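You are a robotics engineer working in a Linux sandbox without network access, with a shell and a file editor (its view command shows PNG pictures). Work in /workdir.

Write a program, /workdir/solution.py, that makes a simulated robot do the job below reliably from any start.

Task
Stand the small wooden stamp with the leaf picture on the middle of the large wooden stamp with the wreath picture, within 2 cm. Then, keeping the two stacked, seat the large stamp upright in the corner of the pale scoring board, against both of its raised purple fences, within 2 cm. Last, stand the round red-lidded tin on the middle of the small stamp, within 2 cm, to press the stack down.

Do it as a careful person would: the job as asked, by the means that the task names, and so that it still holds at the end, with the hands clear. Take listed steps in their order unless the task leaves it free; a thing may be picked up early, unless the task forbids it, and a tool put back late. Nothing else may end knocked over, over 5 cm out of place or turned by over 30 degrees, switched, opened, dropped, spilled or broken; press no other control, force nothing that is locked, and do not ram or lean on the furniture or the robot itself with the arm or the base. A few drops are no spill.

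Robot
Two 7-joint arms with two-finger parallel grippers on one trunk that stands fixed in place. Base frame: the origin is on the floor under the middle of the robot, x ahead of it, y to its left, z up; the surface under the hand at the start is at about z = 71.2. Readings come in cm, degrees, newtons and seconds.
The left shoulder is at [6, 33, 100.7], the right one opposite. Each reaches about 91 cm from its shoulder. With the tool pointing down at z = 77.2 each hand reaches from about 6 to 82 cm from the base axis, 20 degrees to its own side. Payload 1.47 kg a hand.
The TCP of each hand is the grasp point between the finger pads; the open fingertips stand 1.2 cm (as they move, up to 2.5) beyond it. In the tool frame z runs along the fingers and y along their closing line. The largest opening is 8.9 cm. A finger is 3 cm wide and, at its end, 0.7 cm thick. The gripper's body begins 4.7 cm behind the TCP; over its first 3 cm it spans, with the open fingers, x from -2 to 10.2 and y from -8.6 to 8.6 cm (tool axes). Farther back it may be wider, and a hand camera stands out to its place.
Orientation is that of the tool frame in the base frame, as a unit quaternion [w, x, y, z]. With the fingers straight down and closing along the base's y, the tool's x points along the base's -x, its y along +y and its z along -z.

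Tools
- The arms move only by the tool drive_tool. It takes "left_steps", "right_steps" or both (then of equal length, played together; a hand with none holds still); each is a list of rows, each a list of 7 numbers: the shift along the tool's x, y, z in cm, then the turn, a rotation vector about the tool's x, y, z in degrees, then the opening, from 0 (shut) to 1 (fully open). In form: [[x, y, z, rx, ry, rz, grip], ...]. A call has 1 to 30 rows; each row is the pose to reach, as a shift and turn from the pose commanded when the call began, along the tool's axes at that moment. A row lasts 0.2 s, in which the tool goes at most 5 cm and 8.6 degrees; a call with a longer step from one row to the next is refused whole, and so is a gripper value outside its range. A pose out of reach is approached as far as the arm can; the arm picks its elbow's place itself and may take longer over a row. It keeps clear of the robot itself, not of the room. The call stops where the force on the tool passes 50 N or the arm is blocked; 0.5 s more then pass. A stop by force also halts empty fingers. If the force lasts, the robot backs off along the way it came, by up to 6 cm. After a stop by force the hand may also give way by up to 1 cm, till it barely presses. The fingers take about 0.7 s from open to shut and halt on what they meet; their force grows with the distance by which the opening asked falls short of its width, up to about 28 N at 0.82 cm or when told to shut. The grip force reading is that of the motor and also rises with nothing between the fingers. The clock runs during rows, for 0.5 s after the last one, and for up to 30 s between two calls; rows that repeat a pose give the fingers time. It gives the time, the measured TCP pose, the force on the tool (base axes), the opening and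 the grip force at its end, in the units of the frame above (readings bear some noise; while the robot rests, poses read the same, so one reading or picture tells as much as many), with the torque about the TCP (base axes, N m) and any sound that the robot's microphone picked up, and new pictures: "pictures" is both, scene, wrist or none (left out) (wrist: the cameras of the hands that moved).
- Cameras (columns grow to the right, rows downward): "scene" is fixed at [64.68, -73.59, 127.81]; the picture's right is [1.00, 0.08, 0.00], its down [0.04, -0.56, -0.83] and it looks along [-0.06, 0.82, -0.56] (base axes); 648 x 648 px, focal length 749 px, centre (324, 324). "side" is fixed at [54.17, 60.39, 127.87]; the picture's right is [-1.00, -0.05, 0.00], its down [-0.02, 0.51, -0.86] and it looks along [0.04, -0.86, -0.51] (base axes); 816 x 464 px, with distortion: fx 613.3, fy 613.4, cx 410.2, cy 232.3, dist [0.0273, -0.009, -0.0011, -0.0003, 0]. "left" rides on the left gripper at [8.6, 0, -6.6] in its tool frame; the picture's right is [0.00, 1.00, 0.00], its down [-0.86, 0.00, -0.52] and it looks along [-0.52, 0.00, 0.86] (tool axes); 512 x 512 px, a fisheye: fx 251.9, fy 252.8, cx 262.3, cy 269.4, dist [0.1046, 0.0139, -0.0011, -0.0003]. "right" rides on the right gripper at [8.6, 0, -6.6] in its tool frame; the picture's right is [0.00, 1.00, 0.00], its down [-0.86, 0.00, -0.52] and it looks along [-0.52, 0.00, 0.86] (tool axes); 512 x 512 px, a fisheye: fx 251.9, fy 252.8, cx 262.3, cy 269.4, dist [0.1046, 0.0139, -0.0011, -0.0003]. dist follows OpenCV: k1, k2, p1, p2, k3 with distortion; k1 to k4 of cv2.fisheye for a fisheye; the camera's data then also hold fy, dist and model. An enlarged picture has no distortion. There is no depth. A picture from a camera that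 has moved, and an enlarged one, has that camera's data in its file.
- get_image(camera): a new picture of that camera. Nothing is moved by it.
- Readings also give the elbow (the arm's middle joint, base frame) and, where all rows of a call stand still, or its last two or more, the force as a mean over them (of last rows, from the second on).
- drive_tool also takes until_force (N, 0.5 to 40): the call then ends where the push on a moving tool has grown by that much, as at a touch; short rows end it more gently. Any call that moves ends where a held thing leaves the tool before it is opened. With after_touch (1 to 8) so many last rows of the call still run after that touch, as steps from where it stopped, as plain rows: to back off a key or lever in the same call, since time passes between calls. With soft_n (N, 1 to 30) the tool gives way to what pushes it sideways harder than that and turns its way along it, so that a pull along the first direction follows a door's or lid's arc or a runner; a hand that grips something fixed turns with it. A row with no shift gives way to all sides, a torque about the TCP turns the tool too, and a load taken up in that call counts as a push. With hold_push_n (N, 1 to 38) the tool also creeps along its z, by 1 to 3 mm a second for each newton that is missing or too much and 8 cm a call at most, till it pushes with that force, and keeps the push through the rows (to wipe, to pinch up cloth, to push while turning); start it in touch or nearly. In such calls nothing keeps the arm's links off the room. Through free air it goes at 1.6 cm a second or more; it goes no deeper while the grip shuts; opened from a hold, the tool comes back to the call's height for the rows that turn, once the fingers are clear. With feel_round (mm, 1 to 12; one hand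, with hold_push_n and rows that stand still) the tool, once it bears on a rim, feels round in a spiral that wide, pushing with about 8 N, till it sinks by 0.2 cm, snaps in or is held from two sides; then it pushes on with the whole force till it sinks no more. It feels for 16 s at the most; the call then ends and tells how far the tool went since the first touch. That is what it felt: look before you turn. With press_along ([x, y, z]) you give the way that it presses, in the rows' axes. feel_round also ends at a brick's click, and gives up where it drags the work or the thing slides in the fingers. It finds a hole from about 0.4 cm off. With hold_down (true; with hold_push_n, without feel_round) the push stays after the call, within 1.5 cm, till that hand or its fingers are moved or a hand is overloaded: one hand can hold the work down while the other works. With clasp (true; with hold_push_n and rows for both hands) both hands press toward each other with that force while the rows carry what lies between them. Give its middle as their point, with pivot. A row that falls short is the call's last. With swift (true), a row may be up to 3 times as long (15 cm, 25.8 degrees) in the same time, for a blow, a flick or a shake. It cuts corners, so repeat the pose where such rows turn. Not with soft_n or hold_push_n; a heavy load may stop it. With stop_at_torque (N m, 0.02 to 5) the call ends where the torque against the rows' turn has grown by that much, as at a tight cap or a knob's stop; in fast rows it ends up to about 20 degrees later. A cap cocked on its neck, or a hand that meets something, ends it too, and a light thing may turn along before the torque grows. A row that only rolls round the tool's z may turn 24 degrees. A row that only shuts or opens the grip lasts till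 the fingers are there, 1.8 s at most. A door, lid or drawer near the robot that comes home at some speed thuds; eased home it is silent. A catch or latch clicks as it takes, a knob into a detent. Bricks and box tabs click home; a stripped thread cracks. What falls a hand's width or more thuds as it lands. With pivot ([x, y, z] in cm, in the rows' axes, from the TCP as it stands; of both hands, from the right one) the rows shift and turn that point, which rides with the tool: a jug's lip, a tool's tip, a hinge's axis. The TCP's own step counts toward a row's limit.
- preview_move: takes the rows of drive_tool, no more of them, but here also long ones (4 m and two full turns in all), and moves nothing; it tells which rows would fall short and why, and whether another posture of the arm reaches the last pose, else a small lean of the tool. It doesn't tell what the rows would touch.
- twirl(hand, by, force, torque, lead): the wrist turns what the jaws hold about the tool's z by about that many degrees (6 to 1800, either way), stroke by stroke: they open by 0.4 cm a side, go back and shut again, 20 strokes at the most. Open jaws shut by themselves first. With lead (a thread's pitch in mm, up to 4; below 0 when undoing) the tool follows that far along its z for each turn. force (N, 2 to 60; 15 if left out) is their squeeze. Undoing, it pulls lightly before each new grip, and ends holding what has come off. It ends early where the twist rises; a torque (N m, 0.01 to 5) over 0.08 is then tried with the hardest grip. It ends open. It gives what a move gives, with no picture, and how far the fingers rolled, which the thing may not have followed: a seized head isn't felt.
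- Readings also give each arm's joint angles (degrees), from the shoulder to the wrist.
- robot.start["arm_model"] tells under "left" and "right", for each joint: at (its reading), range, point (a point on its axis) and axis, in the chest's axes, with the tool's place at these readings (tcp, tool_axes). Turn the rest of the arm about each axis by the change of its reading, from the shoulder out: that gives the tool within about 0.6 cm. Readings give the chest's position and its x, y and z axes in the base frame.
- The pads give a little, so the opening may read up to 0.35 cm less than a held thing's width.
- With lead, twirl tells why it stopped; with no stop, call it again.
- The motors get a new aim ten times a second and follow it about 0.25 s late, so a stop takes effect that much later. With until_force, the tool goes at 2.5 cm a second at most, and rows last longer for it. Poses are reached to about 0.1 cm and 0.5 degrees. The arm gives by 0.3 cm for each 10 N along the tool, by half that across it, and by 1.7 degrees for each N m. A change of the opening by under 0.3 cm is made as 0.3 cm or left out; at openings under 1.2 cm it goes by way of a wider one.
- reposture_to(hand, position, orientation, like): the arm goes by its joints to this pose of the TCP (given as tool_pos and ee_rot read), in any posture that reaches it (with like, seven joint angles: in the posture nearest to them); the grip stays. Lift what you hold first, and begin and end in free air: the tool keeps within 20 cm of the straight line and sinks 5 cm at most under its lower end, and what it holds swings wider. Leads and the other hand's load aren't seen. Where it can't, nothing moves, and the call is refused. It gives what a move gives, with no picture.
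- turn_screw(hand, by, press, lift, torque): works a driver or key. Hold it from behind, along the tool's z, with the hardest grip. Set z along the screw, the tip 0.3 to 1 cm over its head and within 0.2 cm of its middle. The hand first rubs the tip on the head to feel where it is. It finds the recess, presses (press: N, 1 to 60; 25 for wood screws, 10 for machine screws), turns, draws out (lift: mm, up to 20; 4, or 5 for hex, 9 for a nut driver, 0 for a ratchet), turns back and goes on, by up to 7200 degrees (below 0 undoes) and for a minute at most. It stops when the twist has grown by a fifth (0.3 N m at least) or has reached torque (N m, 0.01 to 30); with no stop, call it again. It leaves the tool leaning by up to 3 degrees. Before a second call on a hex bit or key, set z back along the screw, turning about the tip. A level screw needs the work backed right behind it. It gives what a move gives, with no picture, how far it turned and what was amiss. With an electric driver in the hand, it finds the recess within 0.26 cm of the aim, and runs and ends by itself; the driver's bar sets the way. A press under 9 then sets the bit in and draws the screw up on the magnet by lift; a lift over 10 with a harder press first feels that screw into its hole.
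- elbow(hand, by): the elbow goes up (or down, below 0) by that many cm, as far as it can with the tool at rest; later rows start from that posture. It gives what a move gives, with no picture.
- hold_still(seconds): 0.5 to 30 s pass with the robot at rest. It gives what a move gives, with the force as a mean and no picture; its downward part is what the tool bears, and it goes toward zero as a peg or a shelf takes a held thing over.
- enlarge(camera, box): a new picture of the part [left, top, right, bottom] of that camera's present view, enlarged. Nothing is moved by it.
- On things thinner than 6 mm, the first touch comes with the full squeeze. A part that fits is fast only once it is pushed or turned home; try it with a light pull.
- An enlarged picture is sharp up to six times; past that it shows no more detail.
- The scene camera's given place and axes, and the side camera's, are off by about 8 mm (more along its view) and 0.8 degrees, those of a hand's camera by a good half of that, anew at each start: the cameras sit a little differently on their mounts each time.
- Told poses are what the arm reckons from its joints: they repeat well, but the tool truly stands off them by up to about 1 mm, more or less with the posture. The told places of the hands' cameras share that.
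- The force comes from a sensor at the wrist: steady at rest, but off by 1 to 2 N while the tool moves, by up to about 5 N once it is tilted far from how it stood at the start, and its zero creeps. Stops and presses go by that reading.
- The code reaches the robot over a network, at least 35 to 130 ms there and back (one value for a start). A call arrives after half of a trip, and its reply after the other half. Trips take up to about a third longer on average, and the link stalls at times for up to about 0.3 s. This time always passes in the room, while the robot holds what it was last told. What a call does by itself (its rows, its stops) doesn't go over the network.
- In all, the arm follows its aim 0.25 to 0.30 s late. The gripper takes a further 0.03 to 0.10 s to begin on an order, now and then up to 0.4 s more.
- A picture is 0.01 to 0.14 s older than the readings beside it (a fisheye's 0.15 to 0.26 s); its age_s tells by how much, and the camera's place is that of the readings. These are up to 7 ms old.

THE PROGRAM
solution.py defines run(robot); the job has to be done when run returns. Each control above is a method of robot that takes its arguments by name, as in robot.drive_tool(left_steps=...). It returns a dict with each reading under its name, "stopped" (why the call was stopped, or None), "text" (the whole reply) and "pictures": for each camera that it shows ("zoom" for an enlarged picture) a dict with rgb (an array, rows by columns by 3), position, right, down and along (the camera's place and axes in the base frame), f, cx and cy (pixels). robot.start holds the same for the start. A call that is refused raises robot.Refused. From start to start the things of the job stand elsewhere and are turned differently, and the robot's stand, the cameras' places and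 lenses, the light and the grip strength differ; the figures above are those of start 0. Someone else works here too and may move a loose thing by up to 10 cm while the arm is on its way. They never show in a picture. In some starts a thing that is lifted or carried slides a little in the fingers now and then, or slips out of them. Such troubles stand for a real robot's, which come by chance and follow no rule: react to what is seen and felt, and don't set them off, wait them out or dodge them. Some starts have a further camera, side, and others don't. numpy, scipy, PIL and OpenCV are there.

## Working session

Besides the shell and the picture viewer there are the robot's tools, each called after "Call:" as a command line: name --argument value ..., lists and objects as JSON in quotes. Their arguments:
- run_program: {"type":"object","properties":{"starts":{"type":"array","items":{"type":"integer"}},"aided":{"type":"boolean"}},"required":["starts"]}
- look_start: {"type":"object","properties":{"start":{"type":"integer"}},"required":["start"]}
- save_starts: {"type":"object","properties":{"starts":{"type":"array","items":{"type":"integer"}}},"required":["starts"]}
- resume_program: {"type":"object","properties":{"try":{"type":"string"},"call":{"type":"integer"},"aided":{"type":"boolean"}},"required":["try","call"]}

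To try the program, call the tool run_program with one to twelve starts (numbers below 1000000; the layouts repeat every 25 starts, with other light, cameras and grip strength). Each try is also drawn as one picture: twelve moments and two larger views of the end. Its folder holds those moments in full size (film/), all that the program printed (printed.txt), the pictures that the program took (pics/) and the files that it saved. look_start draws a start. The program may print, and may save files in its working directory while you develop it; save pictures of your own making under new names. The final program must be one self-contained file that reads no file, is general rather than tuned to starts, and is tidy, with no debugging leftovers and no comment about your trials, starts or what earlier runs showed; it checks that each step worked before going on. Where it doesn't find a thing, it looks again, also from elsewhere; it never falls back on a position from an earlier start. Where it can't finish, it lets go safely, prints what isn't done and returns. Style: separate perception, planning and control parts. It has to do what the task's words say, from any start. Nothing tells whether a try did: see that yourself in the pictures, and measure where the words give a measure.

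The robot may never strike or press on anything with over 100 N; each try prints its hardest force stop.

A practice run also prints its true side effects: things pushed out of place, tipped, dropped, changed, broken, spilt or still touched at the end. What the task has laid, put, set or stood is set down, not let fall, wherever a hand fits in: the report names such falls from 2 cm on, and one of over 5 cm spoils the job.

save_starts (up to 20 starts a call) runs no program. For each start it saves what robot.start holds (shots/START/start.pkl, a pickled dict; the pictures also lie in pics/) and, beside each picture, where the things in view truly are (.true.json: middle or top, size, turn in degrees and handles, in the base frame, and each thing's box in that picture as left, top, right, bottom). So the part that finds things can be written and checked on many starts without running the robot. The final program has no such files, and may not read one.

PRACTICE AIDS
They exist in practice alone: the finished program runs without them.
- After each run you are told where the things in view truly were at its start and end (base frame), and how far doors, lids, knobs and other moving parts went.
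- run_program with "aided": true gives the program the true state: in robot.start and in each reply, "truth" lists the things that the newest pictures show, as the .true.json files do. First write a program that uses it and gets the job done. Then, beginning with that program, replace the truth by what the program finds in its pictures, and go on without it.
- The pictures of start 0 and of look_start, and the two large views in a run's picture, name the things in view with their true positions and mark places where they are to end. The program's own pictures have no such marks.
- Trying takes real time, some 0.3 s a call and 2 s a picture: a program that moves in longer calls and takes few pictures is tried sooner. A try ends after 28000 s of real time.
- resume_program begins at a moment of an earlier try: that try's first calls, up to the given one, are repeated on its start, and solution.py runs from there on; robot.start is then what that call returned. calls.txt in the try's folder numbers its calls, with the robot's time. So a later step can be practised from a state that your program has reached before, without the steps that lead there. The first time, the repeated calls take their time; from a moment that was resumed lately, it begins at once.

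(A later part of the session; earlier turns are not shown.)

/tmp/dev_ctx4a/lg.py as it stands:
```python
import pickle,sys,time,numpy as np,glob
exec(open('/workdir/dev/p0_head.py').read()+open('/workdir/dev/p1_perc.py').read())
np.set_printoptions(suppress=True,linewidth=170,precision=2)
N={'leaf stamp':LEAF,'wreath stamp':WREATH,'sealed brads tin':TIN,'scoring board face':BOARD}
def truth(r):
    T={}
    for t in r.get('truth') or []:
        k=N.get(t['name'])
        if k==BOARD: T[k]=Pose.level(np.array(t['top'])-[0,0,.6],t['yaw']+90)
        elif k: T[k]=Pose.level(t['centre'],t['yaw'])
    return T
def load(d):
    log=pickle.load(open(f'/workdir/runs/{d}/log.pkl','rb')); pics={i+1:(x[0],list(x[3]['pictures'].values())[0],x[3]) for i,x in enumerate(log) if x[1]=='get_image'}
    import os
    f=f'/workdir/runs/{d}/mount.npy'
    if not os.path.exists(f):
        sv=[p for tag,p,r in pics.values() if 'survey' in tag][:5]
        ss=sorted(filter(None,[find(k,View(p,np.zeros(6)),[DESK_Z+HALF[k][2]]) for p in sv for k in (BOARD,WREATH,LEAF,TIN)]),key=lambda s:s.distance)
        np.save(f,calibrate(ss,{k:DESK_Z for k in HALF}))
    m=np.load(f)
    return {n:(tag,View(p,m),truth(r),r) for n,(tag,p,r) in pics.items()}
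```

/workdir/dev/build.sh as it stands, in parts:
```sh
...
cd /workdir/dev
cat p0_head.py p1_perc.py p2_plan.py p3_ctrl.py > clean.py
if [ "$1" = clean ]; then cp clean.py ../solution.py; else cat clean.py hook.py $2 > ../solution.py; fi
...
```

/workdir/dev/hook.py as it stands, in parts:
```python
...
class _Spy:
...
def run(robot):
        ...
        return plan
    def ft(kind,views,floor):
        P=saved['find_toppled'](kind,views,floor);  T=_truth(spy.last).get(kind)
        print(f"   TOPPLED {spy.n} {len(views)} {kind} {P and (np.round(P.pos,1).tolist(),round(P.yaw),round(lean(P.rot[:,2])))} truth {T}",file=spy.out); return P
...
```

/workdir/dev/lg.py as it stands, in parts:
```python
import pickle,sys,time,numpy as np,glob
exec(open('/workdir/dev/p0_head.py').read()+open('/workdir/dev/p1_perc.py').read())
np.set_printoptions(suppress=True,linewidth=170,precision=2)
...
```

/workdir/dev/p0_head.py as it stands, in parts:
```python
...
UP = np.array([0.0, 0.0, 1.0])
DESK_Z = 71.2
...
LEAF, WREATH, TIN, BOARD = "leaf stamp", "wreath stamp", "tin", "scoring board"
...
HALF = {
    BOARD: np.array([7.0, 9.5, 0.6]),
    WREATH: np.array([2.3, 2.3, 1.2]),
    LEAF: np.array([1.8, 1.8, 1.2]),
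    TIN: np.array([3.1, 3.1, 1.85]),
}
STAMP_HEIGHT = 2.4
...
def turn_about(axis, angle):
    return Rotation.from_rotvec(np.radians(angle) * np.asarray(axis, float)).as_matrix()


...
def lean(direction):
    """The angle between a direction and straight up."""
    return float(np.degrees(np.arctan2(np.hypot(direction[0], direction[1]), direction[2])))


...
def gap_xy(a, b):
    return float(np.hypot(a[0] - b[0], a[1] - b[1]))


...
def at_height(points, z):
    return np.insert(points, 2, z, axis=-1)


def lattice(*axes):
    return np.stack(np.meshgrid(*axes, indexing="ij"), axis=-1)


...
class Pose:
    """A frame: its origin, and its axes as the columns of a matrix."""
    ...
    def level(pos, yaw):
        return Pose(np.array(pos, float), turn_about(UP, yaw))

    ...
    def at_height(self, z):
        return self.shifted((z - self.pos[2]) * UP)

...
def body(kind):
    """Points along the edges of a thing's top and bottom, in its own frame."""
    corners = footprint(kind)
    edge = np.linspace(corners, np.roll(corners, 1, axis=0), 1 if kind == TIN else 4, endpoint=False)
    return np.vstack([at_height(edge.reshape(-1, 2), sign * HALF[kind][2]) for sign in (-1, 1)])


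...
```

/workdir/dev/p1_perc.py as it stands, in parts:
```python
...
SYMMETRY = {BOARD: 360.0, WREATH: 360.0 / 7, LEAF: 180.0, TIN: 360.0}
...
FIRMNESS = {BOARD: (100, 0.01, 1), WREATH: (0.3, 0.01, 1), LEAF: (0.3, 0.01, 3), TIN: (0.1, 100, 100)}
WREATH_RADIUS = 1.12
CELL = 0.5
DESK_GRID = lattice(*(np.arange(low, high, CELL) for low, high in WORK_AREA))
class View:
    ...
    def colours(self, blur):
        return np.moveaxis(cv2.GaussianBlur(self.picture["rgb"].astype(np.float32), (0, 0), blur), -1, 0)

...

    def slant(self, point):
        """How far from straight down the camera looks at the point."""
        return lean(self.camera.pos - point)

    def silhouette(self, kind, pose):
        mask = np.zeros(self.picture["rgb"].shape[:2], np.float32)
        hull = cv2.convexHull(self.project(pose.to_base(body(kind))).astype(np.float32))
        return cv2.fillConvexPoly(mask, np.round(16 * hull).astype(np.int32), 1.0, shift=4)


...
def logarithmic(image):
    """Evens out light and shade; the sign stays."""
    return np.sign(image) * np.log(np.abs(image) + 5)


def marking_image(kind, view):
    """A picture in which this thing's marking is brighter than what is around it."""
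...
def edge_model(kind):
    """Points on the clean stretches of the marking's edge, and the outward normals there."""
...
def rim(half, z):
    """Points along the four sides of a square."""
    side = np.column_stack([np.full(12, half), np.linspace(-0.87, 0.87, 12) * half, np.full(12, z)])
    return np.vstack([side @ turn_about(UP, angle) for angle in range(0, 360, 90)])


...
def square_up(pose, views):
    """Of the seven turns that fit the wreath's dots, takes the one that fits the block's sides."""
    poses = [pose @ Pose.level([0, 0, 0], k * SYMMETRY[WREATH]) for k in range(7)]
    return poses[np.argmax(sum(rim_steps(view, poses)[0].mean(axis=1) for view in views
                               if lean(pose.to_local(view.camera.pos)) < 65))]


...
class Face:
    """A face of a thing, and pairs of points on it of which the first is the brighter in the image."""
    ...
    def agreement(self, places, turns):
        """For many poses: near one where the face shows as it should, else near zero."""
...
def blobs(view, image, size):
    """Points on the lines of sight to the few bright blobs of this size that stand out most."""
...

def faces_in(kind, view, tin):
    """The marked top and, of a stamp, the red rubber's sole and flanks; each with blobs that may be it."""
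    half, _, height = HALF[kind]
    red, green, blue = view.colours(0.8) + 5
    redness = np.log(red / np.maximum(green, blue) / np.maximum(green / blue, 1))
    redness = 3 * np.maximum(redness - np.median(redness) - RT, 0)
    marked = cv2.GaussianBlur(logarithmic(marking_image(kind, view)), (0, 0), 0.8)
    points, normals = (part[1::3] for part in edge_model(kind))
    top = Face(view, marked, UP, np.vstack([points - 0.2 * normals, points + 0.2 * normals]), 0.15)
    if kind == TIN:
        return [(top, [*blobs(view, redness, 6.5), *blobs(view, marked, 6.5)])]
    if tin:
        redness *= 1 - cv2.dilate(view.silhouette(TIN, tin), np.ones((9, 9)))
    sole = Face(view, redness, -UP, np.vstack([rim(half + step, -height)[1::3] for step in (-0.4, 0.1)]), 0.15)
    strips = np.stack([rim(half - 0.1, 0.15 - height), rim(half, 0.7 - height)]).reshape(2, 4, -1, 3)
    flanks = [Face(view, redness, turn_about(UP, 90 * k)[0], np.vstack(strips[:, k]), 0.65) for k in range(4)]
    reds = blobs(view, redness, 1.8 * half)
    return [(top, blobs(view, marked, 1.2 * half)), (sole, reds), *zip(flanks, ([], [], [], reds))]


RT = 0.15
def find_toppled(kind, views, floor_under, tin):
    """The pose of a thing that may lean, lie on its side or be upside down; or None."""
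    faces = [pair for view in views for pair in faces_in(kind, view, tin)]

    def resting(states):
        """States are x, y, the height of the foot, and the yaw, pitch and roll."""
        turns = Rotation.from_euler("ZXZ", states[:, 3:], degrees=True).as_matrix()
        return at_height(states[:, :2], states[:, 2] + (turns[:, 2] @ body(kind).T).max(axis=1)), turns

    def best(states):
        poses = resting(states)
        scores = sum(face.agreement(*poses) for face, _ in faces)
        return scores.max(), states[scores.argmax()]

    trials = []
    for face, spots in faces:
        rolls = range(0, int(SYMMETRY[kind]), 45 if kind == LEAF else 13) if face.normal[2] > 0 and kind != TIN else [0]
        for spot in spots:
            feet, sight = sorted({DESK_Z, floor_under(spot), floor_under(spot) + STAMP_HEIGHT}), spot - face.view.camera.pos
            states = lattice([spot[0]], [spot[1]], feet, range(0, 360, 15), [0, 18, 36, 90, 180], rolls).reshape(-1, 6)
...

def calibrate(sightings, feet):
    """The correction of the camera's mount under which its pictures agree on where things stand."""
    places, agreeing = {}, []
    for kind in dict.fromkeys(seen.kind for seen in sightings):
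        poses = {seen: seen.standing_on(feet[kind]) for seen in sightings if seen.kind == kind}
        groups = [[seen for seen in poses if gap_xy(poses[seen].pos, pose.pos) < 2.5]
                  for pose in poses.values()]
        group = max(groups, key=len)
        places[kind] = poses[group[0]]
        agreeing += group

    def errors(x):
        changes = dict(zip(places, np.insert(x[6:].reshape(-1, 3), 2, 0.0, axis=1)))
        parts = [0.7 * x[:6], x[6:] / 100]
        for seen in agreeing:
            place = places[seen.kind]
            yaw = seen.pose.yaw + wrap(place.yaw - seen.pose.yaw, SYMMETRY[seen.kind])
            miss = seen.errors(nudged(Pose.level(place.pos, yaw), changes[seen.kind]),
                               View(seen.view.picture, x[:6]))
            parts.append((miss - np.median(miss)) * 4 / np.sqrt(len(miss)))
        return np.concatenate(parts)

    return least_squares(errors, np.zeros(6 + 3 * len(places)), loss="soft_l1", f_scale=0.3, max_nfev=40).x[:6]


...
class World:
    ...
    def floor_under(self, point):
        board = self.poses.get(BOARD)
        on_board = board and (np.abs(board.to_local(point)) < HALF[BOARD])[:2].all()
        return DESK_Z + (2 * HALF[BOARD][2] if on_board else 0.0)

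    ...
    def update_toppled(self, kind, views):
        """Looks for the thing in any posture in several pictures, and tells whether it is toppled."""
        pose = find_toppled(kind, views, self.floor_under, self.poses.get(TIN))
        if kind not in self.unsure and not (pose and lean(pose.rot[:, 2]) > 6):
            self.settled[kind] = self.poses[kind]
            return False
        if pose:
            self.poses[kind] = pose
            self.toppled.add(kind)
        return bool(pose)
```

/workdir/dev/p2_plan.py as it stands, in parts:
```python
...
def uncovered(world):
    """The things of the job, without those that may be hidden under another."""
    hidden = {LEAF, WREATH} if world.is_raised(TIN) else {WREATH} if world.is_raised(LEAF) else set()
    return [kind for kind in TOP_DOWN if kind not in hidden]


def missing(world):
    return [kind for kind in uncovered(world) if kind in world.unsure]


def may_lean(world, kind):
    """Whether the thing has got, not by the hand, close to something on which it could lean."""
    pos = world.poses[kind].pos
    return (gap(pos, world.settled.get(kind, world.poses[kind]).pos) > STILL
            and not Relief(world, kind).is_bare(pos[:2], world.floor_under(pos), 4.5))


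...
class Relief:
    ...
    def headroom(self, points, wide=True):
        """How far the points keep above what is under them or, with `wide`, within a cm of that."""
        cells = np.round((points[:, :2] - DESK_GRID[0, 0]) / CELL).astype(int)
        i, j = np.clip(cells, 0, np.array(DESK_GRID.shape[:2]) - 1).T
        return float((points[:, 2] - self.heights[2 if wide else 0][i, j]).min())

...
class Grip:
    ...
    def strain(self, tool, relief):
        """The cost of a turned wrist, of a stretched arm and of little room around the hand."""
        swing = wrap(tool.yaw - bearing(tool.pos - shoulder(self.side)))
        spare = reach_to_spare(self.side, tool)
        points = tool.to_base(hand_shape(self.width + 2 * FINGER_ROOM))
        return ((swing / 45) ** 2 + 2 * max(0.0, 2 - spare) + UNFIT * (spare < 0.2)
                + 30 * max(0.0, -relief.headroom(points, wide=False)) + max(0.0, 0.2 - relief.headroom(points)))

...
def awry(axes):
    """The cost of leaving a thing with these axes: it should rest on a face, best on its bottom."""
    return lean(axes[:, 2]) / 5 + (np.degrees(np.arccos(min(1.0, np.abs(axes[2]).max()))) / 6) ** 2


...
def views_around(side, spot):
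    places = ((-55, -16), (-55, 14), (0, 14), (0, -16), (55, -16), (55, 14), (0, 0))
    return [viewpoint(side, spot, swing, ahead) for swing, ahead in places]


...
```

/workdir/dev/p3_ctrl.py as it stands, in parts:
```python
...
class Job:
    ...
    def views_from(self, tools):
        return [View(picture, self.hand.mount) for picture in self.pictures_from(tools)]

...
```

```bash
cd /workdir/dev; cat p3_ctrl.py; cat tt.sh; cat tt.py
```

```text
# --------------------------------------------------------------------------------------------------
# Control
# --------------------------------------------------------------------------------------------------

FREE_PACE, CARRY_PACE, TOUCH_PACE = 3.0, 1.2, 0.12      # cm a row
FREE_MARGIN = 4.5
HIGH_Z = 95.0           # at this height the arm may swing freely
POSTURES = ([20, 10, 0, 125, 0, 25, 0],             # elbow up, wrist straight
            [-35, 30, 65, 120, -120, 40, 110])      # elbow out, wrist bent: it reaches farthest
ROUNDS = 24


class Hand:
    """One arm with its gripper and camera."""

    def __init__(self, robot, side):
        self.robot, self.side = robot, side
        self.opening = FULL_OPENING
        self.mount = None
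        self.postures = cycle(POSTURES)
        self.cramped = False
        self._read(robot.start)

    def _read(self, reply):
        self.reading = {key[len(self.side) + 1:]: value for key, value in reply.items()
                        if key.startswith(self.side + "_")}
        self.pose = Pose(np.array(self.reading["tool_pos"], float),
                         Rotation.from_quat(np.roll(self.reading["ee_rot"], -1)).as_matrix())

    def _steps(self, poses):
        rows = [[*self.pose.to_local(pose.pos), *self.pose.turn_to(pose), self.opening / FULL_OPENING]
                for pose in poses]
        return {self.side + "_steps": np.round(rows, 4).tolist()}

    def _drive(self, poses, **options):
        """Plays the poses as rows and returns why the arm stopped, if it did."""
        for first in range(0, len(poses), 30):
            try:
                reply = self.robot.drive_tool(**self._steps(poses[first:first + 30]), **options)
            except self.robot.Refused as refusal:
                self.cramped = True
                return str(refusal)
            self._read(reply)
            if reply["stopped"]:
                return reply["stopped"]
        return None

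    def _rows(self, path, pace):
        """The path at an even pace, in cm a row; a degree of turn counts as 0.4 cm."""
        path = [self.pose, *path]
        lengths = [max(np.linalg.norm(b.pos - a.pos), 0.4 * np.linalg.norm(a.turn_to(b)), 1e-6)
                   for a, b in zip(path, path[1:])]
        marks = np.r_[0.0, np.cumsum(lengths)]
        places = np.interp(np.linspace(0, marks[-1], int(marks[-1] / pace) + 2)[1:], marks, range(len(path)))
        legs = np.minimum(places.astype(int), len(lengths) - 1)
        return [path[leg].toward(path[leg + 1], place - leg) for leg, place in zip(legs, places)]

    def move(self, path, pace):
        stopped = self._drive(self._rows(path, pace) + path[-1:])
        if stopped:
            raise Setback(stopped)
        if gap(self.pose.pos, path[-1].pos) > 0.8 or np.linalg.norm(self.pose.turn_to(path[-1])) > 5:
            self.cramped = True
            raise FellShort("the arm fell short of its aim")

    def feel(self, target, pace=TOUCH_PACE, force=3.0):
        """Moves toward the target and tells whether the hand or its load met something."""
        stopped = self._drive(self._rows([target], pace) + [target], until_force=force)
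        if stopped and "as much as was asked" not in stopped:
            raise Setback(stopped)
        return bool(stopped)

    def rise_to(self, z, pace):
        if self.pose.pos[2] < z - 0.5:
            self.move([self.pose.at_height(z)], pace)

    def can_follow(self, path):
        with suppress(self.robot.Refused):
            return "every row is in reach" in self.robot.preview_move(**self._steps(path))["text"]
        return False

    def change_posture(self, axes):
        """Swings the empty hand, high above the desk, into the arm's next posture."""
        self.rise_to(HIGH_Z - 5, FREE_PACE)
        self.cramped = False
        with suppress(self.robot.Refused):
            self._read(self.robot.reposture_to(
                hand=self.side, position=[57.0, 15.0 * SIDES[self.side], HIGH_Z], like=next(self.postures),
                orientation=np.roll(Rotation.from_matrix(axes).as_quat(), 1).tolist()))

    def park(self):
        self.rise_to(HIGH_Z - 5, FREE_PACE)
        self.move([Pose(np.array([42.0, 42.0 * SIDES[self.side], HIGH_Z + 3]), self.pose.rot)], FREE_PACE)

    def set_opening(self, opening):
        self.opening = min(opening, FULL_OPENING)
        self._drive([self.pose] * 3)

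    def holds(self, width):
        return abs(self.reading["opening"] - width) < 0.6 and self.reading["finger_force"] > 8

    def picture(self):
        return self.robot.get_image(camera=self.side)["pictures"][self.side]


class Job:
    """Looks, does what has to be done next, and looks again."""

    def __init__(self, robot):
        self.hands = {side: Hand(robot, side) for side in SIDES}
        self.hand = None
        self.grip = None
        self.tried = []
        self.world = World()

    def work(self):
        for rounds_left in reversed(range(ROUNDS)):
            try:
                self.use(self.hand.side if self.hand else "right")
                self.review()
                if not (rounds_left and (steps_left(self.world) or self.world.unsure)):
                    return
                in_the_way = hindrance(self.world)
                if in_the_way:
                    self.put_aside(in_the_way)
                else:
                    self.do_step(steps_left(self.world)[0])
            except Setback as setback:
                print(f"Setback: {setback}.")
                self.free_hand()
                self.world.unsure = set(HALF)

    def do_step(self, kind):
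        self.pick_up(*plan_step(self.world, kind, self.hand.side, self.tried))
        tool = self.bring_over_goal()
        if kind == WREATH:
            self.seat(tool)
        else:
            self.set_down(tool)
        self.let_go()
        self.world.unsure.add(WREATH if kind == LEAF else BOARD)

    def put_aside(self, kind):
        print(f"Putting the {kind} aside.")
        self.pick_up(*plan_aside(self.world, kind, self.hand.side, self.tried))
        self.leave_on_free_spot()
        self.let_go()
        self.world.unsure = set(HALF)

    # Looking

    def use(self, side):
        """Parks the other hand, and surveys the desk with this one if it has not done so yet."""
        hand, other = self.hands[side], self.hands[next(name for name in SIDES if name != side)]
        if hand is not self.hand:
            other.park()
            self.hand = hand
        if hand.mount is None:
            self.survey()

    def survey(self):
        """Calibrates the hand's camera, finds the things of the job and maps the rest."""
        hand, world = self.hand, self.world
        hand.change_posture(tool_axes(0, 30))
        pictures = self.pictures_from(survey_poses(hand.side))
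        feet = {kind: world.foot(kind) for kind in HALF}
        sightings = [find(kind, View(picture, np.zeros(6)), [feet[kind] + HALF[kind][2]])
                     for picture in pictures for kind in HALF]
        hand.mount = calibrate(sorted(filter(None, sightings), key=lambda seen: seen.distance), feet)
        views = [View(picture, hand.mount) for picture in pictures]
        if not world.poses:
            for view in views:
                world.update(view)
            world.clutter = map_clutter(views, world.poses)

    def pictures_from(self, tools):
        pictures = []
        for tool in tools:
            with suppress(FellShort):
                self.travel(tool)
            pictures.append(self.hand.picture())
        return pictures

    def views_from(self, tools):
        return [View(picture, self.hand.mount) for picture in self.pictures_from(tools)]

    def look(self):
        carried = load_of(self.world, self.grip.kind) if self.grip else ()
        return self.world.update(View(self.hand.picture(), self.hand.mount), carried)

    def review(self):
        """Looks for the unsure things: from above, then from all around, then all over the desk."""
        world, side = self.world, self.hand.side
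        for last_round in (False, False, True):
            self.look_down()
            for kind in uncovered(world):
                if kind != BOARD and kind in world.poses and (kind in world.unsure or may_lean(world, kind)):
                    spot = at_height(world.poses[kind].pos[:2], DESK_Z + STAMP_HEIGHT)
                    if world.update_toppled(kind, self.views_from(views_around(side, spot))):
                        world.unsure.discard(kind)
                        return
            if last_round or not missing(world):
                return
            views = self.views_from(survey_poses(side))
            for view in views:
                world.update(view)
            for kind in set(missing(world)) - {BOARD}:
                world.update_toppled(kind, views)

    def look_down(self):
        """Looks from straight above at where the unsure things were, and at what may hide them."""
        world, visited = self.world, []
        while world.unsure:
            kinds = missing(world) + [kind for kind in (TIN, LEAF) if world.is_raised(kind)]
            tops = [world.poses[kind].pos + HALF[kind][2] * UP for kind in kinds if kind in world.poses]
            tops = [top for top in tops if all(gap(top, spot) > 1.5 for spot in visited)]
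            if not tops:
                return
            visited.append(tops[0])
            world.update(*self.views_from([viewpoint(self.hand.side, tops[0])]))

    def confirm(self, kind, must_show):
        """Looks whether the thing still is where it was, and returns by how much it seems off."""
        if kind in self.world.toppled:
            return np.zeros(3)
        before = self.world.poses[kind]
        shows = kind in self.look()
        after = self.world.poses[kind]
        turn = 0.0 if kind == TIN else wrap(after.yaw - before.yaw, 90)
        if gap(after.pos, before.pos) > STILL or abs(turn) > 10 or (must_show and not shows):
            raise Setback(f"the {kind} is not where it was")
        return after.pos - before.pos

    def check_load(self):
        """Looks at the load and its goal, notes how the load sits in the hand, and returns what shows."""
        kind, world = self.grip.kind, self.world
        top = load_of(world, kind)[-1]
        before = world.poses[top].pos
        seen = self.look()
        if top not in seen:
            raise Setback(f"the {top} does not sit in the hand as it should")
        if kind == WREATH:
            world.poses[WREATH] = world.poses[WREATH].shifted((world.poses[top].pos - before) * UP)
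            if WREATH in seen or not in_place(world, LEAF):
                raise Setback("the leaf stamp has come off the middle of the wreath stamp")
        self.grip = replace(self.grip, hold=self.hand.pose.inverse() @ world.poses[kind])
        return seen

    # Moving things

    def travel(self, tool, *then):
        """Takes the empty hand to the pose, in a posture from which it can go on to the further ones."""
        hand = self.hand
        hand.opening = FULL_OPENING
        for _ in POSTURES:
            if hand.cramped or not hand.can_follow([tool, *then]):
                hand.change_posture(tool.rot)
            else:
                break
        hand.move(plan_route(hand.pose, tool, hand_shape(FULL_OPENING), Relief(self.world), FREE_MARGIN),
                  FREE_PACE)

    def carry(self, tool):
        """Takes the load to above the place where this tool pose would leave it."""
        grip = self.grip
        route = plan_route(self.hand.pose, tool, grip.shape(), Relief(self.world, grip.kind), grip.margin)
        with self.load_following():
            self.hand.move(route, CARRY_PACE)

    @contextmanager
    def load_following(self):
        """Moves the load's known poses along with the hand, and checks that it is still held."""
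        before = self.hand.pose
        try:
            yield
        finally:
            for kind in load_of(self.world, self.grip.kind):
                thing = self.hand.pose @ before.inverse() @ self.world.poses[kind]
                self.world.poses[kind] = thing if kind in self.world.toppled else Pose.level(thing.pos, thing.yaw)
        if not self.hand.holds(self.grip.width):
            raise Setback(f"the {self.grip.kind} slipped out")

    def pick_up(self, grip, take, leave):
        self.use(grip.side)
        kind, hand, world = grip.kind, self.hand, self.world
        top = load_of(world, kind)[-1]
        self.tried.append(take)
        self.travel(take.shifted(6.0 * UP), take, take.shifted(3.0 * UP), leave.shifted(3.0 * UP), leave)
        shift = self.confirm(top, must_show=True)
        if top != kind:
            world.poses[kind] = world.poses[kind].shifted(shift)
        take = grip.tool_pose(world.poses[kind], take.yaw)
        hand.opening = min(grip.width + 2 * FINGER_ROOM, FULL_OPENING)
        hand.move([take.at_height(hand.pose.pos[2])] * 2, FREE_PACE)
        if hand.feel(take, pace=0.5, force=5.0):
            raise Setback(f"the fingers met something on their way around the {kind}")
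        self.confirm(top, must_show=False)
        hand.set_opening(grip.width - 0.9)
        self.grip = grip
        if not hand.holds(grip.width):
            raise Setback(f"the fingers did not take the {kind}")

    def bring_over_goal(self):
        """Carries the load to just above its goal and returns the tool pose that sets it there."""
        kind, world = self.grip.kind, self.world
        support = SUPPORT[kind]
        for _ in range(4):
            goal = goal_of(world, kind)
            cost, tool = self.grip.easiest(goal, Relief(world, kind))
            if cost >= UNFIT:
                raise Setback(f"the {support} is out of this grip's reach")
            short_of_goal = turn_about(UP, tool.yaw) @ [-8.0, 0.0, DESK_Z + HALF[kind][2] - goal.pos[2]]
            self.carry(tool.shifted(short_of_goal))
            if support not in self.check_load():
                raise Setback(f"the {support} is not where it was")
            if kind == TIN and not (in_place(world, LEAF) and in_place(world, WREATH)):
                raise Setback("the stack is no longer in the corner")
            if gap(goal_of(world, kind).pos, goal.pos) < STILL:
                goal = goal_of(world, kind)
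                self.carry(self.grip.tool_pose(landing_place(kind, goal), tool.yaw))
                self.check_load()
                if gap(goal_of(world, kind).pos, goal.pos) < STILL:
                    return self.grip.tool_pose(landing_place(kind, goal), tool.yaw)
        raise Setback(f"the {support} does not stay in one place")

    def set_down(self, tool):
        """Lowers the load till it stands, which has to be at about the expected height."""
        with self.load_following():
            self.hand.move([tool.at_height(self.hand.pose.pos[2])], CARRY_PACE)
            stands = self.hand.feel(tool.shifted(-0.8 * UP))
        if not stands or self.hand.pose.pos[2] > tool.pos[2] + 1.0:
            raise Setback(f"the {self.grip.kind} did not come to stand at the expected height")
        self.world.settled.update({kind: self.world.poses[kind] for kind in load_of(self.world, self.grip.kind)})

    def seat(self, tool):
        """Sets the stack on the board, eases it off the face and slides it against both fences."""
        self.set_down(tool)
        eased = self.hand.pose.shifted(0.15 * UP)
        with self.load_following():
            self.hand.move([eased], TOUCH_PACE)
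            self.hand.feel(eased.shifted(self.world.poses[BOARD].rot @ [1, 1, 0] * (FENCE_ROOM + 0.3)))
        self.set_down(self.hand.pose.shifted(-0.15 * UP))

    def leave_on_free_spot(self):
        tool = plan_free_spot(self.world, self.grip)
        self.carry(tool)
        self.set_down(tool)

    def let_go(self):
        """Opens the fingers just enough and lifts them straight up."""
        if self.grip:
            self.world.unsure |= set(load_of(self.world, self.grip.kind))
            self.hand.set_opening(max(self.grip.width, self.hand.reading["opening"]) + 2 * FINGER_ROOM)
            self.grip = None
        self.hand.rise_to(min(self.hand.pose.pos[2] + 6, HIGH_Z - 5), CARRY_PACE)

    def free_hand(self):
        """Sets what the hand still holds on a free spot, or else right below, and lets go."""
        if self.hand is None:
            return
        if self.grip and self.hand.holds(self.grip.width):
            try:
                self.leave_on_free_spot()
            except (Setback, Impasse):
                if self.hand.holds(self.grip.width):
                    with suppress(Setback):
                        self.hand.feel(self.hand.pose.at_height(DESK_Z), pace=0.2)
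        with suppress(Setback):
            self.let_go()


def run(robot):
    job = Job(robot)
    try:
        job.work()
    except Impasse as impasse:
        print(f"Stopping: {impasse}.")
        job.free_hand()
    undone = "; ".join(STEPS[kind] for kind in steps_left(job.world))
    print(f"Not done: {undone}." if undone else "All three steps are done.")
cd /workdir; (OMP_NUM_THREADS=1 python dev/tt.py 0 "$@" > /tmp/o0 & OMP_NUM_THREADS=1 python dev/tt.py 1 "$@" >/tmp/o1; wait); sort -k5 -n /tmp/o0 /tmp/o1 | sed 's/^start//; s/ tilt / t/; s/lean/l/; s/ [0-9]*s$//' | paste - - 
exec(open('/workdir/dev/lg.py').read())
C=pickle.load(open('/tmp/cases.pkl','rb')); part=int(sys.argv[1]); only=sys.argv[2:]
import os; exec(os.environ.get('X',''))
for i,c in enumerate(C):
    if i%2!=part or (only and c['name'][4:] not in only): continue
    w=World(); w.poses[BOARD]=Pose.level(*c['board']); k=c['kind']; t=c['truth'][k]; t0=time.time()
    P=find_toppled(k,[View(*v) for v in c['views']],w.floor_under,Pose.level(c['truth'][TIN]['centre'],0) if TIN in c['truth'] and c['truth'][TIN]['tilt']<5 else None)
    if P:
        e=gap(P.pos,np.array(t['centre'])); L=lean(P.rot[:,2]); bad=e>.45 or abs(L-t['tilt'])>6
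        y=f"{wrap(P.yaw-t['yaw'],90):.0f}" if t['tilt']<45 and k!=TIN else ''
    print(c['name'][4:],len(c['views']),k[:4],'tilt',t['tilt'],f"s={DBG[0]:.2f}",f"e={e:.2f} lean={L:.0f} y={y}"+(' BAD' if bad else '') if P else 'NONE',f"{time.time()-t0:.0f}s",flush=True)
```

```bash
cd /workdir/dev; rm -rf /tmp/dev_ctx5a; cp -r /workdir/dev /tmp/dev_ctx5a
python - <<'EOF'
import re
p=open('p1_perc.py').read()
a=p.index('def faces_in('); b=p.index('def calibrate(')
new='''def faces_in(kind, view, tin):
    """The marked top and a stamp's red rubber sole and flanks, each with blobs that may be it."""
    half, _, height = HALF[kind]
    redness = view.redness()
    marked = cv2.GaussianBlur(logarithmic(marking_image(kind, view)), (0, 0), 0.8)
    points, normals = (part[1::3] for part in edge_model(kind))
    top = Face(view, marked, UP, np.vstack([points - 0.2 * normals, points + 0.2 * normals]), 0.15)
    if kind == TIN:
        return [(top, [*blobs(view, redness, 6.5), *blobs(view, marked, 6.5)])]
    if tin:
        redness *= 1 - cv2.dilate(view.silhouette(TIN, tin), np.ones((9, 9)))
    rings = [rim(half + step, -height)[1::3] for step in (-0.4, 0.1)]
    sole = Face(view, redness, -UP, np.vstack(rings), 0.15)
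    strips = np.stack([rim(half - 0.1, 0.15 - height), rim(half, 0.7 - height)]).reshape(2, 4, -1, 3)
    flanks = [Face(view, redness, turn_about(UP, 90 * k)[0], np.vstack(strips[:, k]), 0.65)
              for k in range(4)]
    reds = blobs(view, redness, 1.8 * half)
    return [(top, blobs(view, marked, 1.2 * half)), (sole, reds), *zip(flanks, ([], [], [], reds))]


def postures(kind, states):
    """The places and axes for rows of x, y, the height of the foot, yaw, pitch and roll."""
    turns = Rotation.from_euler("ZXZ", states[:, 3:], degrees=True).as_matrix()
    return at_height(states[:, :2], states[:, 2] + (turns[:, 2] @ body(kind).T).max(axis=1)), turns


def states_showing(kind, face, spot, floor):
    """The few states that best explain a blob at this spot as this face."""
    has_roll = face.normal[2] > 0 and kind != TIN
    rolls = range(0, int(SYMMETRY[kind]), 45 if kind == LEAF else 13) if has_roll else [0]
    states = lattice(spot[:1], spot[1:2], sorted({DESK_Z, floor, floor + STAMP_HEIGHT}),
                     range(0, 360, 15), [0, 18, 36, 90, 180], rolls).reshape(-1, 6)
    places, turns = postures(kind, states)
    offset = places + turns @ np.split(face.probes, 2)[0].mean(axis=0) - spot
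    sight = spot - face.view.camera.pos
    states[:, :2] += (offset[:, 2:] / sight[2] * sight - offset)[:, :2]
    return states[np.argsort(-face.agreement(*postures(kind, states)))[:60]]


def find_toppled(kind, views, floor_under, tin):
    """The pose of a thing that may lean, lie on its side or be upside down; or None."""
    faces = [pair for view in views for pair in faces_in(kind, view, tin)]

    def best(states):
        poses = postures(kind, states)
        scores = sum(face.agreement(*poses) for face, _ in faces)
        return scores.max(), states[scores.argmax()]

    trials = [best(states_showing(kind, face, spot, floor_under(spot)))
              for face, spots in faces for spot in spots]
    scatter = np.random.default_rng(0)
    for count, spread, tip in REFINEMENTS:
        steps = spread * scatter.normal(size=(400, 6)) * [0.3, 0.3, 0.3 * tip, 8, 10 * tip, 10 * tip]
        steps[0] = 0
        trials.sort(key=lambda trial: -trial[0])
        trials = [best(state + steps) for _, state in trials[:count]]
    score, state = max(trials, key=lambda trial: trial[0], default=(0.0, None))
    if score < 0.55:
        return None
    pose = Pose(*(part[0] for part in postures(kind, state[None])))
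    if kind == WREATH:
        pose = square_up(pose, views)
    return min((pose, pose @ Pose.level([0, 0, 0], 90)), key=lambda pose: abs(pose.rot[2, 0]))


'''
p=p[:a]+new+p[b:]
p=p.replace('''    def slant(self, point):''','''    def redness(self):
        """Zero for wood, desk and board; above zero for the stamps' rubber and the tin's lid."""
        red, green, blue = self.colours(0.8) + 5
        image = np.log(red / np.maximum(green, blue) / np.maximum(green / blue, 1))
        return 3 * np.maximum(image - np.median(image) - 0.15, 0)

    def slant(self, point):''')
p=p.replace('''WREATH_RADIUS = 1.12
''','''# The rounds of the search for a toppled pose: trials kept, their scatter, and whether they may tip.
REFINEMENTS = ((20, 1.5, 0), (12, 0.7, 0), (8, 0.6, 1), (6, 0.6, 1), (4, 0.4, 1), (3, 0.3, 1), (3, 0.2, 1))
WREATH_RADIUS = 1.12
''')
p=p.replace('''            self.toppled.add(kind)
        return bool(pose)''','''            self.toppled.add(kind)
            self.unsure.add(kind)
        return bool(pose)''')
open('p1_perc.py','w').write(p)

p=open('p3_ctrl.py').read()
old=p[p.index("            for kind in uncovered(world):\n                if kind != BOARD"):p.index("            if last_round or not missing(world):")]
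p=p.replace(old,'''            for kind in uncovered(world):
                if kind != BOARD and kind in world.poses and (kind in world.unsure or may_lean(world, kind)):
                    if self.look_around(kind):
                        return
''')
p=p.replace('''    def confirm(self, kind, must_show):''','''    def look_around(self, kind):
        """Looks from all sides, anew if the thing lies off the spot, and tells whether it is toppled."""
        world = self.world
        for _ in range(2):
            spot = at_height(world.poses[kind].pos[:2], DESK_Z + STAMP_HEIGHT)
            if not world.update_toppled(kind, self.views_from(views_around(self.hand.side, spot))):
                return False
            if gap_xy(world.poses[kind].pos, spot) < 3:
                break
        world.unsure.discard(kind)
        return True

    def confirm(self, kind, must_show):''')
open('p3_ctrl.py','w').write(p)

p=open('p2_plan.py').read()
p=p.replace("return lean(axes[:, 2]) / 5 + (np.degrees(np.arccos(min(1.0, np.abs(axes[2]).max()))) / 6) ** 2","return lean(axes[:, 2]) / 2 + (np.degrees(np.arccos(min(1.0, np.abs(axes[2]).max()))) / 8) ** 2")
p=p.replace("+ 30 * max(0.0, -relief.headroom(points, wide=False))","+ 100 * max(0.0, -relief.headroom(points, wide=False))")
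open('p2_plan.py','w').write(p)

p=open('hook.py').read()
p=p.replace("def ft(kind,views,floor):","def ft(kind,views,floor,tin):").replace("(kind,views,floor);","(kind,views,floor,tin);")
open('hook.py','w').write(p)
p=open('tt.py').read()
p=p.replace('''f"s={DBG[0]:.2f}",''','')
open('tt.py','w').write(p)
EOF
./build.sh; cat lg.py short.py; sh tt.sh
```

```text
1374 clean.py
import pickle,sys,time,numpy as np,glob
exec(open('/workdir/dev/p0_head.py').read()+open('/workdir/dev/p1_perc.py').read())
np.set_printoptions(suppress=True,linewidth=170,precision=2)
N={'leaf stamp':LEAF,'wreath stamp':WREATH,'sealed brads tin':TIN,'scoring board face':BOARD}
def truth(r):
    T={}
    for t in r.get('truth') or []:
        k=N.get(t['name'])
        if k==BOARD: T[k]=Pose.level(np.array(t['top'])-[0,0,.6],t['yaw']+90)
        elif k: T[k]=Pose.level(t['centre'],t['yaw'])
    return T
def load(d):
    log=pickle.load(open(f'/workdir/runs/{d}/log.pkl','rb')); pics={i+1:(x[0],list(x[3]['pictures'].values())[0],x[3]) for i,x in enumerate(log) if x[1]=='get_image'}
    import os
    f=f'/workdir/runs/{d}/mount.npy'
    if not os.path.exists(f):
        sv=[p for tag,p,r in pics.values() if 'survey' in tag][:5]
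        ss=sorted(filter(None,[find(k,View(p,np.zeros(6)),[DESK_Z+HALF[k][2]]) for p in sv for k in (BOARD,WREATH,LEAF,TIN)]),key=lambda s:s.distance)
        np.save(f,calibrate(ss,{k:DESK_Z for k in HALF}))
    m=np.load(f)
    return {n:(tag,View(p,m),truth(r),r) for n,(tag,p,r) in pics.items()}
import sys,re
for l in open(sys.argv[1]+'/trace.txt').read().split('\n')[:10000]:
    if not l: continue
    if 'PLAN' in l or 'TOPPLED' in l: print(l[:150].replace('array',''))
    elif 'look' in l.split(':')[0] and l.startswith('   '):
        parts=[p for p in l.split(':',1)[1].split('|') if re.search(sys.argv[2] if len(sys.argv)>2 else 'leaf|wrea',p)]
        if parts and ('survey' not in l or 'BAD' in l): print('   ',l.split()[1],l.split()[2][-22:],'|'.join(parts))
    elif 'set_opening' in l or 'stopped' in l: print(re.sub(r' F=.*el=\[[^\]]*\]','',l)[:130])
25:510 7 leaf t0 e=0.14 l=2 y=-0	25:652 7 leaf t0 e=0.12 l=1 y=-1
31:199 7 wrea t0 e=0.10 l=1 y=-3	31:77 7 leaf t0 e=0.08 l=1 y=-2
33:158 7 leaf t0 e=0.21 l=1 y=-2	38:203 7 wrea t0 e=0.08 l=0 y=-2
38:72 7 leaf t0 e=0.07 l=1 y=-0	41:57 7 leaf t0 e=0.21 l=1 y=-2
41:96 7 leaf t0 e=0.18 l=3 y=-0	25:255 7 leaf t22 e=0.15 l=22 y=-2
25:691 7 leaf t22 e=0.17 l=15 y=1 BAD	25:766 7 leaf t22 e=0.36 l=15 y=-1 BAD
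25:318 7 leaf t23 e=0.16 l=20 y=-2	25:339 7 wrea t23 NONE
25:378 7 leaf t23 e=0.13 l=21 y=-2	25:450 7 leaf t23 e=0.26 l=19 y=-1
41:200 7 wrea t23 e=0.13 l=24 y=-2	25:114 7 wrea t26 e=0.28 l=24 y=-3
28:345 7 wrea t29 e=0.15 l=29 y=-3	31:160 7 wrea t30 e=0.08 l=31 y=-6
33:114 7 wrea t32 e=0.26 l=32 y=-0	33:234 7 tin t33 e=0.75 l=33 y= BAD
33:249 5 tin t33 e=0.25 l=35 y=	33:273 7 tin t33 e=0.12 l=33 y=
33:288 5 tin t33 e=0.31 l=34 y=	33:312 7 tin t33 e=0.15 l=33 y=
25:155 7 leaf t90 e=0.58 l=78 y= BAD	25:170 5 leaf t90 e=0.15 l=93 y=
25:194 7 leaf t90 e=0.20 l=90 y=	25:554 7 leaf t90 e=0.26 l=91 y=
25:73 7 leaf t90 e=0.55 l=89 y= BAD	28:102 7 leaf t90 e=0.53 l=79 y= BAD
28:219 7 leaf t90 e=0.19 l=92 y=	28:59 7 leaf t90 e=0.40 l=80 y= BAD
28:74 5 leaf t90 e=2.21 l=91 y= BAD	31:122 7 leaf t90 e=0.12 l=91 y=
33:76 7 leaf t90 e=0.15 l=90 y=	38:165 7 leaf t90 e=0.07 l=86 y=
41:159 7 leaf t90 e=0.17 l=90 y=	28:178 7 leaf t180 e=0.27 l=180 y=
```

```bash
cd /workdir; python dev/short.py runs/014_start7 | tail -60; cat dev/calls.py
```

```text
   TOPPLED wreath stamp None truth (([69.5, -6.2, 73. ]), 90.0, 19)
    309 ws_from>pictures_from:  leaf [68.8, -6.2, 74.8] e=[-0.1, 0.3, -0.6] y=19 tilt19 
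    309 ws_from>pictures_from:  leaf [68.0, -6.5, 76.6] e=[-0.9, 0.0, 1.2] y=2 tilt19 BAD
   PLAN leaf right 30>30 h 91>26 to [58.5, -7.2, 74.8]
    315 >pick_up>confirm>look:  leaf [68.6, -6.6, 74.8] e=[-0.3, -0.1, -0.6] y=-6 tilt19
    325 review>look_down>look:  leaf [68.4, -6.6, 72.4] e=[-0.5, -0.1, -3.0] y=-3 tilt19 BAD
   TOPPLED wreath stamp None truth (([69.5, -6.2, 73. ]), 90.0, 19)
    355 ws_from>pictures_from:  leaf [68.8, -6.1, 74.8] e=[-0.1, 0.4, -0.6] y=19 tilt19 
    355 ws_from>pictures_from:  leaf [68.0, -6.5, 76.7] e=[-0.9, -0.0, 1.3] y=2 tilt19 BAD
   PLAN leaf right 30>30 h 1>26 to [58.5, -7.2, 74.8]
    361 >pick_up>confirm>look:  leaf [68.1, -6.5, 72.4] e=[-0.8, -0.0, -3.0] y=-4 tilt19 BAD 
    368 review>look_down>look:  wrea [69.6, -6.2, 72.4] e=[0.1, -0.0, -0.6] y=-0 tilt19 | leaf [68.6, -6.6, 74.8] e=[-0.3, -0.1, -0.6] y=-1 tilt19
   PLAN wreath right 30>30 h 90>-0 to [81.3, -4.5, 75.9]
    371 pick_up>confirm>look:  leaf [68.6, -6.7, 74.8] e=[-0.3, -0.2, -0.6] y=-9 tilt19
    374 pick_up>confirm>look:  leaf [68.7, -6.4, 75.5] e=[-0.2, 0.1, 0.2] y=-12 tilt18
    384 review>look_down>look:  leaf [68.3, -6.6, 72.4] e=[-0.6, -0.2, -2.9] y=-3 tilt19 BAD
   TOPPLED wreath stamp None truth (([69.5, -6.2, 73. ]), 90.0, 19)
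    414 ws_from>pictures_from:  leaf [68.7, -6.1, 74.8] e=[-0.2, 0.3, -0.5] y=19 tilt19 
    414 ws_from>pictures_from:  leaf [67.9, -6.5, 76.8] e=[-1.0, -0.1, 1.5] y=3 tilt19 BAD
   PLAN leaf right 30>30 h 92>26 to [58.5, -7.2, 74.8]
    420 >pick_up>confirm>look:  leaf [68.6, -6.6, 74.8] e=[-0.3, -0.2, -0.5] y=-6 tilt19
    430 review>look_down>look:  leaf [68.3, -6.5, 72.4] e=[-0.6, -0.1, -2.9] y=-3 tilt19 BAD
   TOPPLED wreath stamp None truth (([69.5, -6.2, 73. ]), 90.0, 19)
    460 ws_from>pictures_from:  leaf [68.7, -6.1, 74.8] e=[-0.2, 0.3, -0.5] y=19 tilt19 
    460 ws_from>pictures_from:  leaf [68.0, -6.5, 76.6] e=[-0.9, -0.1, 1.3] y=2 tilt19 BAD
   PLAN leaf right 30>30 h 1>26 to [58.5, -7.2, 74.8]
    466 >pick_up>confirm>look:  leaf [67.9, -6.4, 72.4] e=[-1.0, -0.0, -2.9] y=-4 tilt19 BAD 
    473 review>look_down>look:  wrea [69.5, -6.3, 72.4] e=[0.0, -0.1, -0.6] y=2 tilt19 | leaf [68.5, -6.5, 74.8] e=[-0.4, -0.1, -0.5] y=-1 tilt19
   PLAN wreath right 35>35 h 2>-0 to [81.2, -4.4, 75.9]
    476 pick_up>confirm>look:  leaf [67.6, -6.4, 72.4] e=[-1.3, -0.0, -2.9] y=-5 tilt19 BAD 
    483 review>look_down>look:  wrea [69.5, -6.4, 72.4] e=[0.0, -0.2, -0.6] y=-0 tilt19 | leaf [68.6, -6.5, 74.8] e=[-0.3, -0.1, -0.5] y=-1 tilt19
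   PLAN wreath right 30>30 h 90>-0 to [81.3, -4.5, 75.9]
    486 pick_up>confirm>look:  leaf [68.5, -6.6, 74.8] e=[-0.4, -0.2, -0.5] y=-8 tilt19
    489 pick_up>confirm>look:  leaf [68.7, -6.4, 75.4] e=[-0.2, 0.0, 0.1] y=-12 tilt18
490 pick_up>set_opening t=780.2 r p=[69.62, -7.01, 75.09] o=4.97 g=27.4 
491 bring_over_goal>carry>move t=781.6 r p=[69.73, -6.7, 77.91] o=3.92 g=17.5 stopped in row 5 (right hand): the held thing left t
492 free_hand>let_go>set_opening t=783.0 r p=[69.73, -6.73, 77.93] o=6.41 g=0.0 
    502 review>look_down>look:  leaf [68.3, -6.0, 72.4] e=[-0.7, 0.1, -3.1] y=-4 tilt21 BAD 
   TOPPLED wreath stamp None truth (([69.2, -6.1, 73.1]), 88.0, 21)
    532 ws_from>pictures_from:  leaf [69.8, -3.3, 72.4] e=[0.8, 2.8, -3.1] y=22 tilt21 BAD 
    532 ws_from>pictures_from:  leaf [68.1, -6.2, 76.4] e=[-0.9, -0.1, 0.9] y=3 tilt21 BAD
   PLAN leaf right 15>15 h -5>26 to [58.7, -7.1, 74.7]
    548 review>look_down>look:  leaf [68.3, -6.2, 72.4] e=[-0.7, -0.1, -3.1] y=-4 tilt21 BAD 
   TOPPLED wreath stamp None truth (([69.2, -6.1, 73.1]), 88.0, 21)
    578 ws_from>pictures_from:  leaf [68.8, -5.5, 74.8] e=[-0.2, 0.6, -0.7] y=22 tilt21 BAD 
    578 ws_from>pictures_from:  leaf [68.2, -6.2, 76.4] e=[-0.8, -0.1, 0.9] y=3 tilt21 BAD
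   PLAN leaf right -15>-15 h 175>26 to [59.3, -6.9, 74.7]
   TOPPLED leaf stamp ([69.0, -6.2, 75.4], -99, 24) truth (([69. , -6.1, 75.5]), 82.0, 21)
   PLAN leaf right 0>-25 h -9>16 to [63.5, -16.8, 74.8]
614 put_aside>pick_up>set_opening t=934.8 r p=[68.49, -6.21, 77.78] o=3.6 g=23.4 
617 put_aside>leave_on_free_spot>set_down>feel t=945.6 r p=[63.58, -16.82, 74.68] o=3.6 g=22.7 stopped in row 23 (right hand): the
618 put_aside>let_go>set_opening t=947.0 r p=[63.58, -16.83, 74.68] o=5.4 g=0.1 
    625 review>look_down>look:  leaf [62.9, -17.0, 72.4] e=[-0.0, -0.0, 0.0] y=1 
    628 review>look_down>look:  leaf [63.0, -17.1, 72.4] e=[0.1, -0.1, 0.0] y=0 
   TOPPLED wreath stamp ([69.3, -6.2, 73.1], -93, 18) truth (([69.3, -6.1, 73.1]), 89.0, 20)
   PLAN wreath right 0>20 h 177>26 to [58.6, -7.2, 74.6]
648 put_aside>pick_up>set_opening t=987.4 r p=[68.92, -6.2, 75.2] o=4.64 g=23.2 
652 put_aside>leave_on_free_spot>set_down>feel t=1005.5 r p=[58.62, -7.18, 74.55] o=4.64 g=22.6 stopped in row 22 (right hand): th
653 put_aside>let_go>set_opening t=1006.9 r p=[58.62, -7.18, 74.55] o=6.41 g=0.0 
    660 review>look_down>look:  wrea [59.0, -7.0, 72.4] e=[0.0, -0.1, 0.0] y=0 | leaf [63.0, -17.1, 72.4] e=[0.1, -0.1, 0.0] y=0 
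import pickle,sys,cv2,numpy as np
W=int(sys.argv[1]); cols=int(sys.argv[2]); ims=[]
for spec in sys.argv[3:]:
    d,ns=spec.split(':'); log=pickle.load(open('/workdir/runs/'+d+'/log.pkl','rb'))
    for n in ns.split(','):
        tag,name,kw,r=log[int(n)-1]; im=list(r['pictures'].values())[0]['rgb']
        print(d,n,[(t['name'].split()[0] if 'tin' not in t['name'] else 'tin',t['centre'],t['yaw'],t['tilt']) for t in r.get('truth',[]) if 'stamp' in t['name'] or 'tin' in t['name']])
        im=cv2.resize(im,(W,W),interpolation=cv2.INTER_AREA); cv2.putText(im,d+' '+n,(5,18),0,0.6,(255,255,0),2); ims.append(im)
while len(ims)%cols: ims.append(np.zeros_like(ims[0]))
cv2.imwrite('/workdir/dev/m.png',np.vstack([np.hstack(ims[i:i+cols]) for i in range(0,len(ims),cols)])[...,::-1])
```

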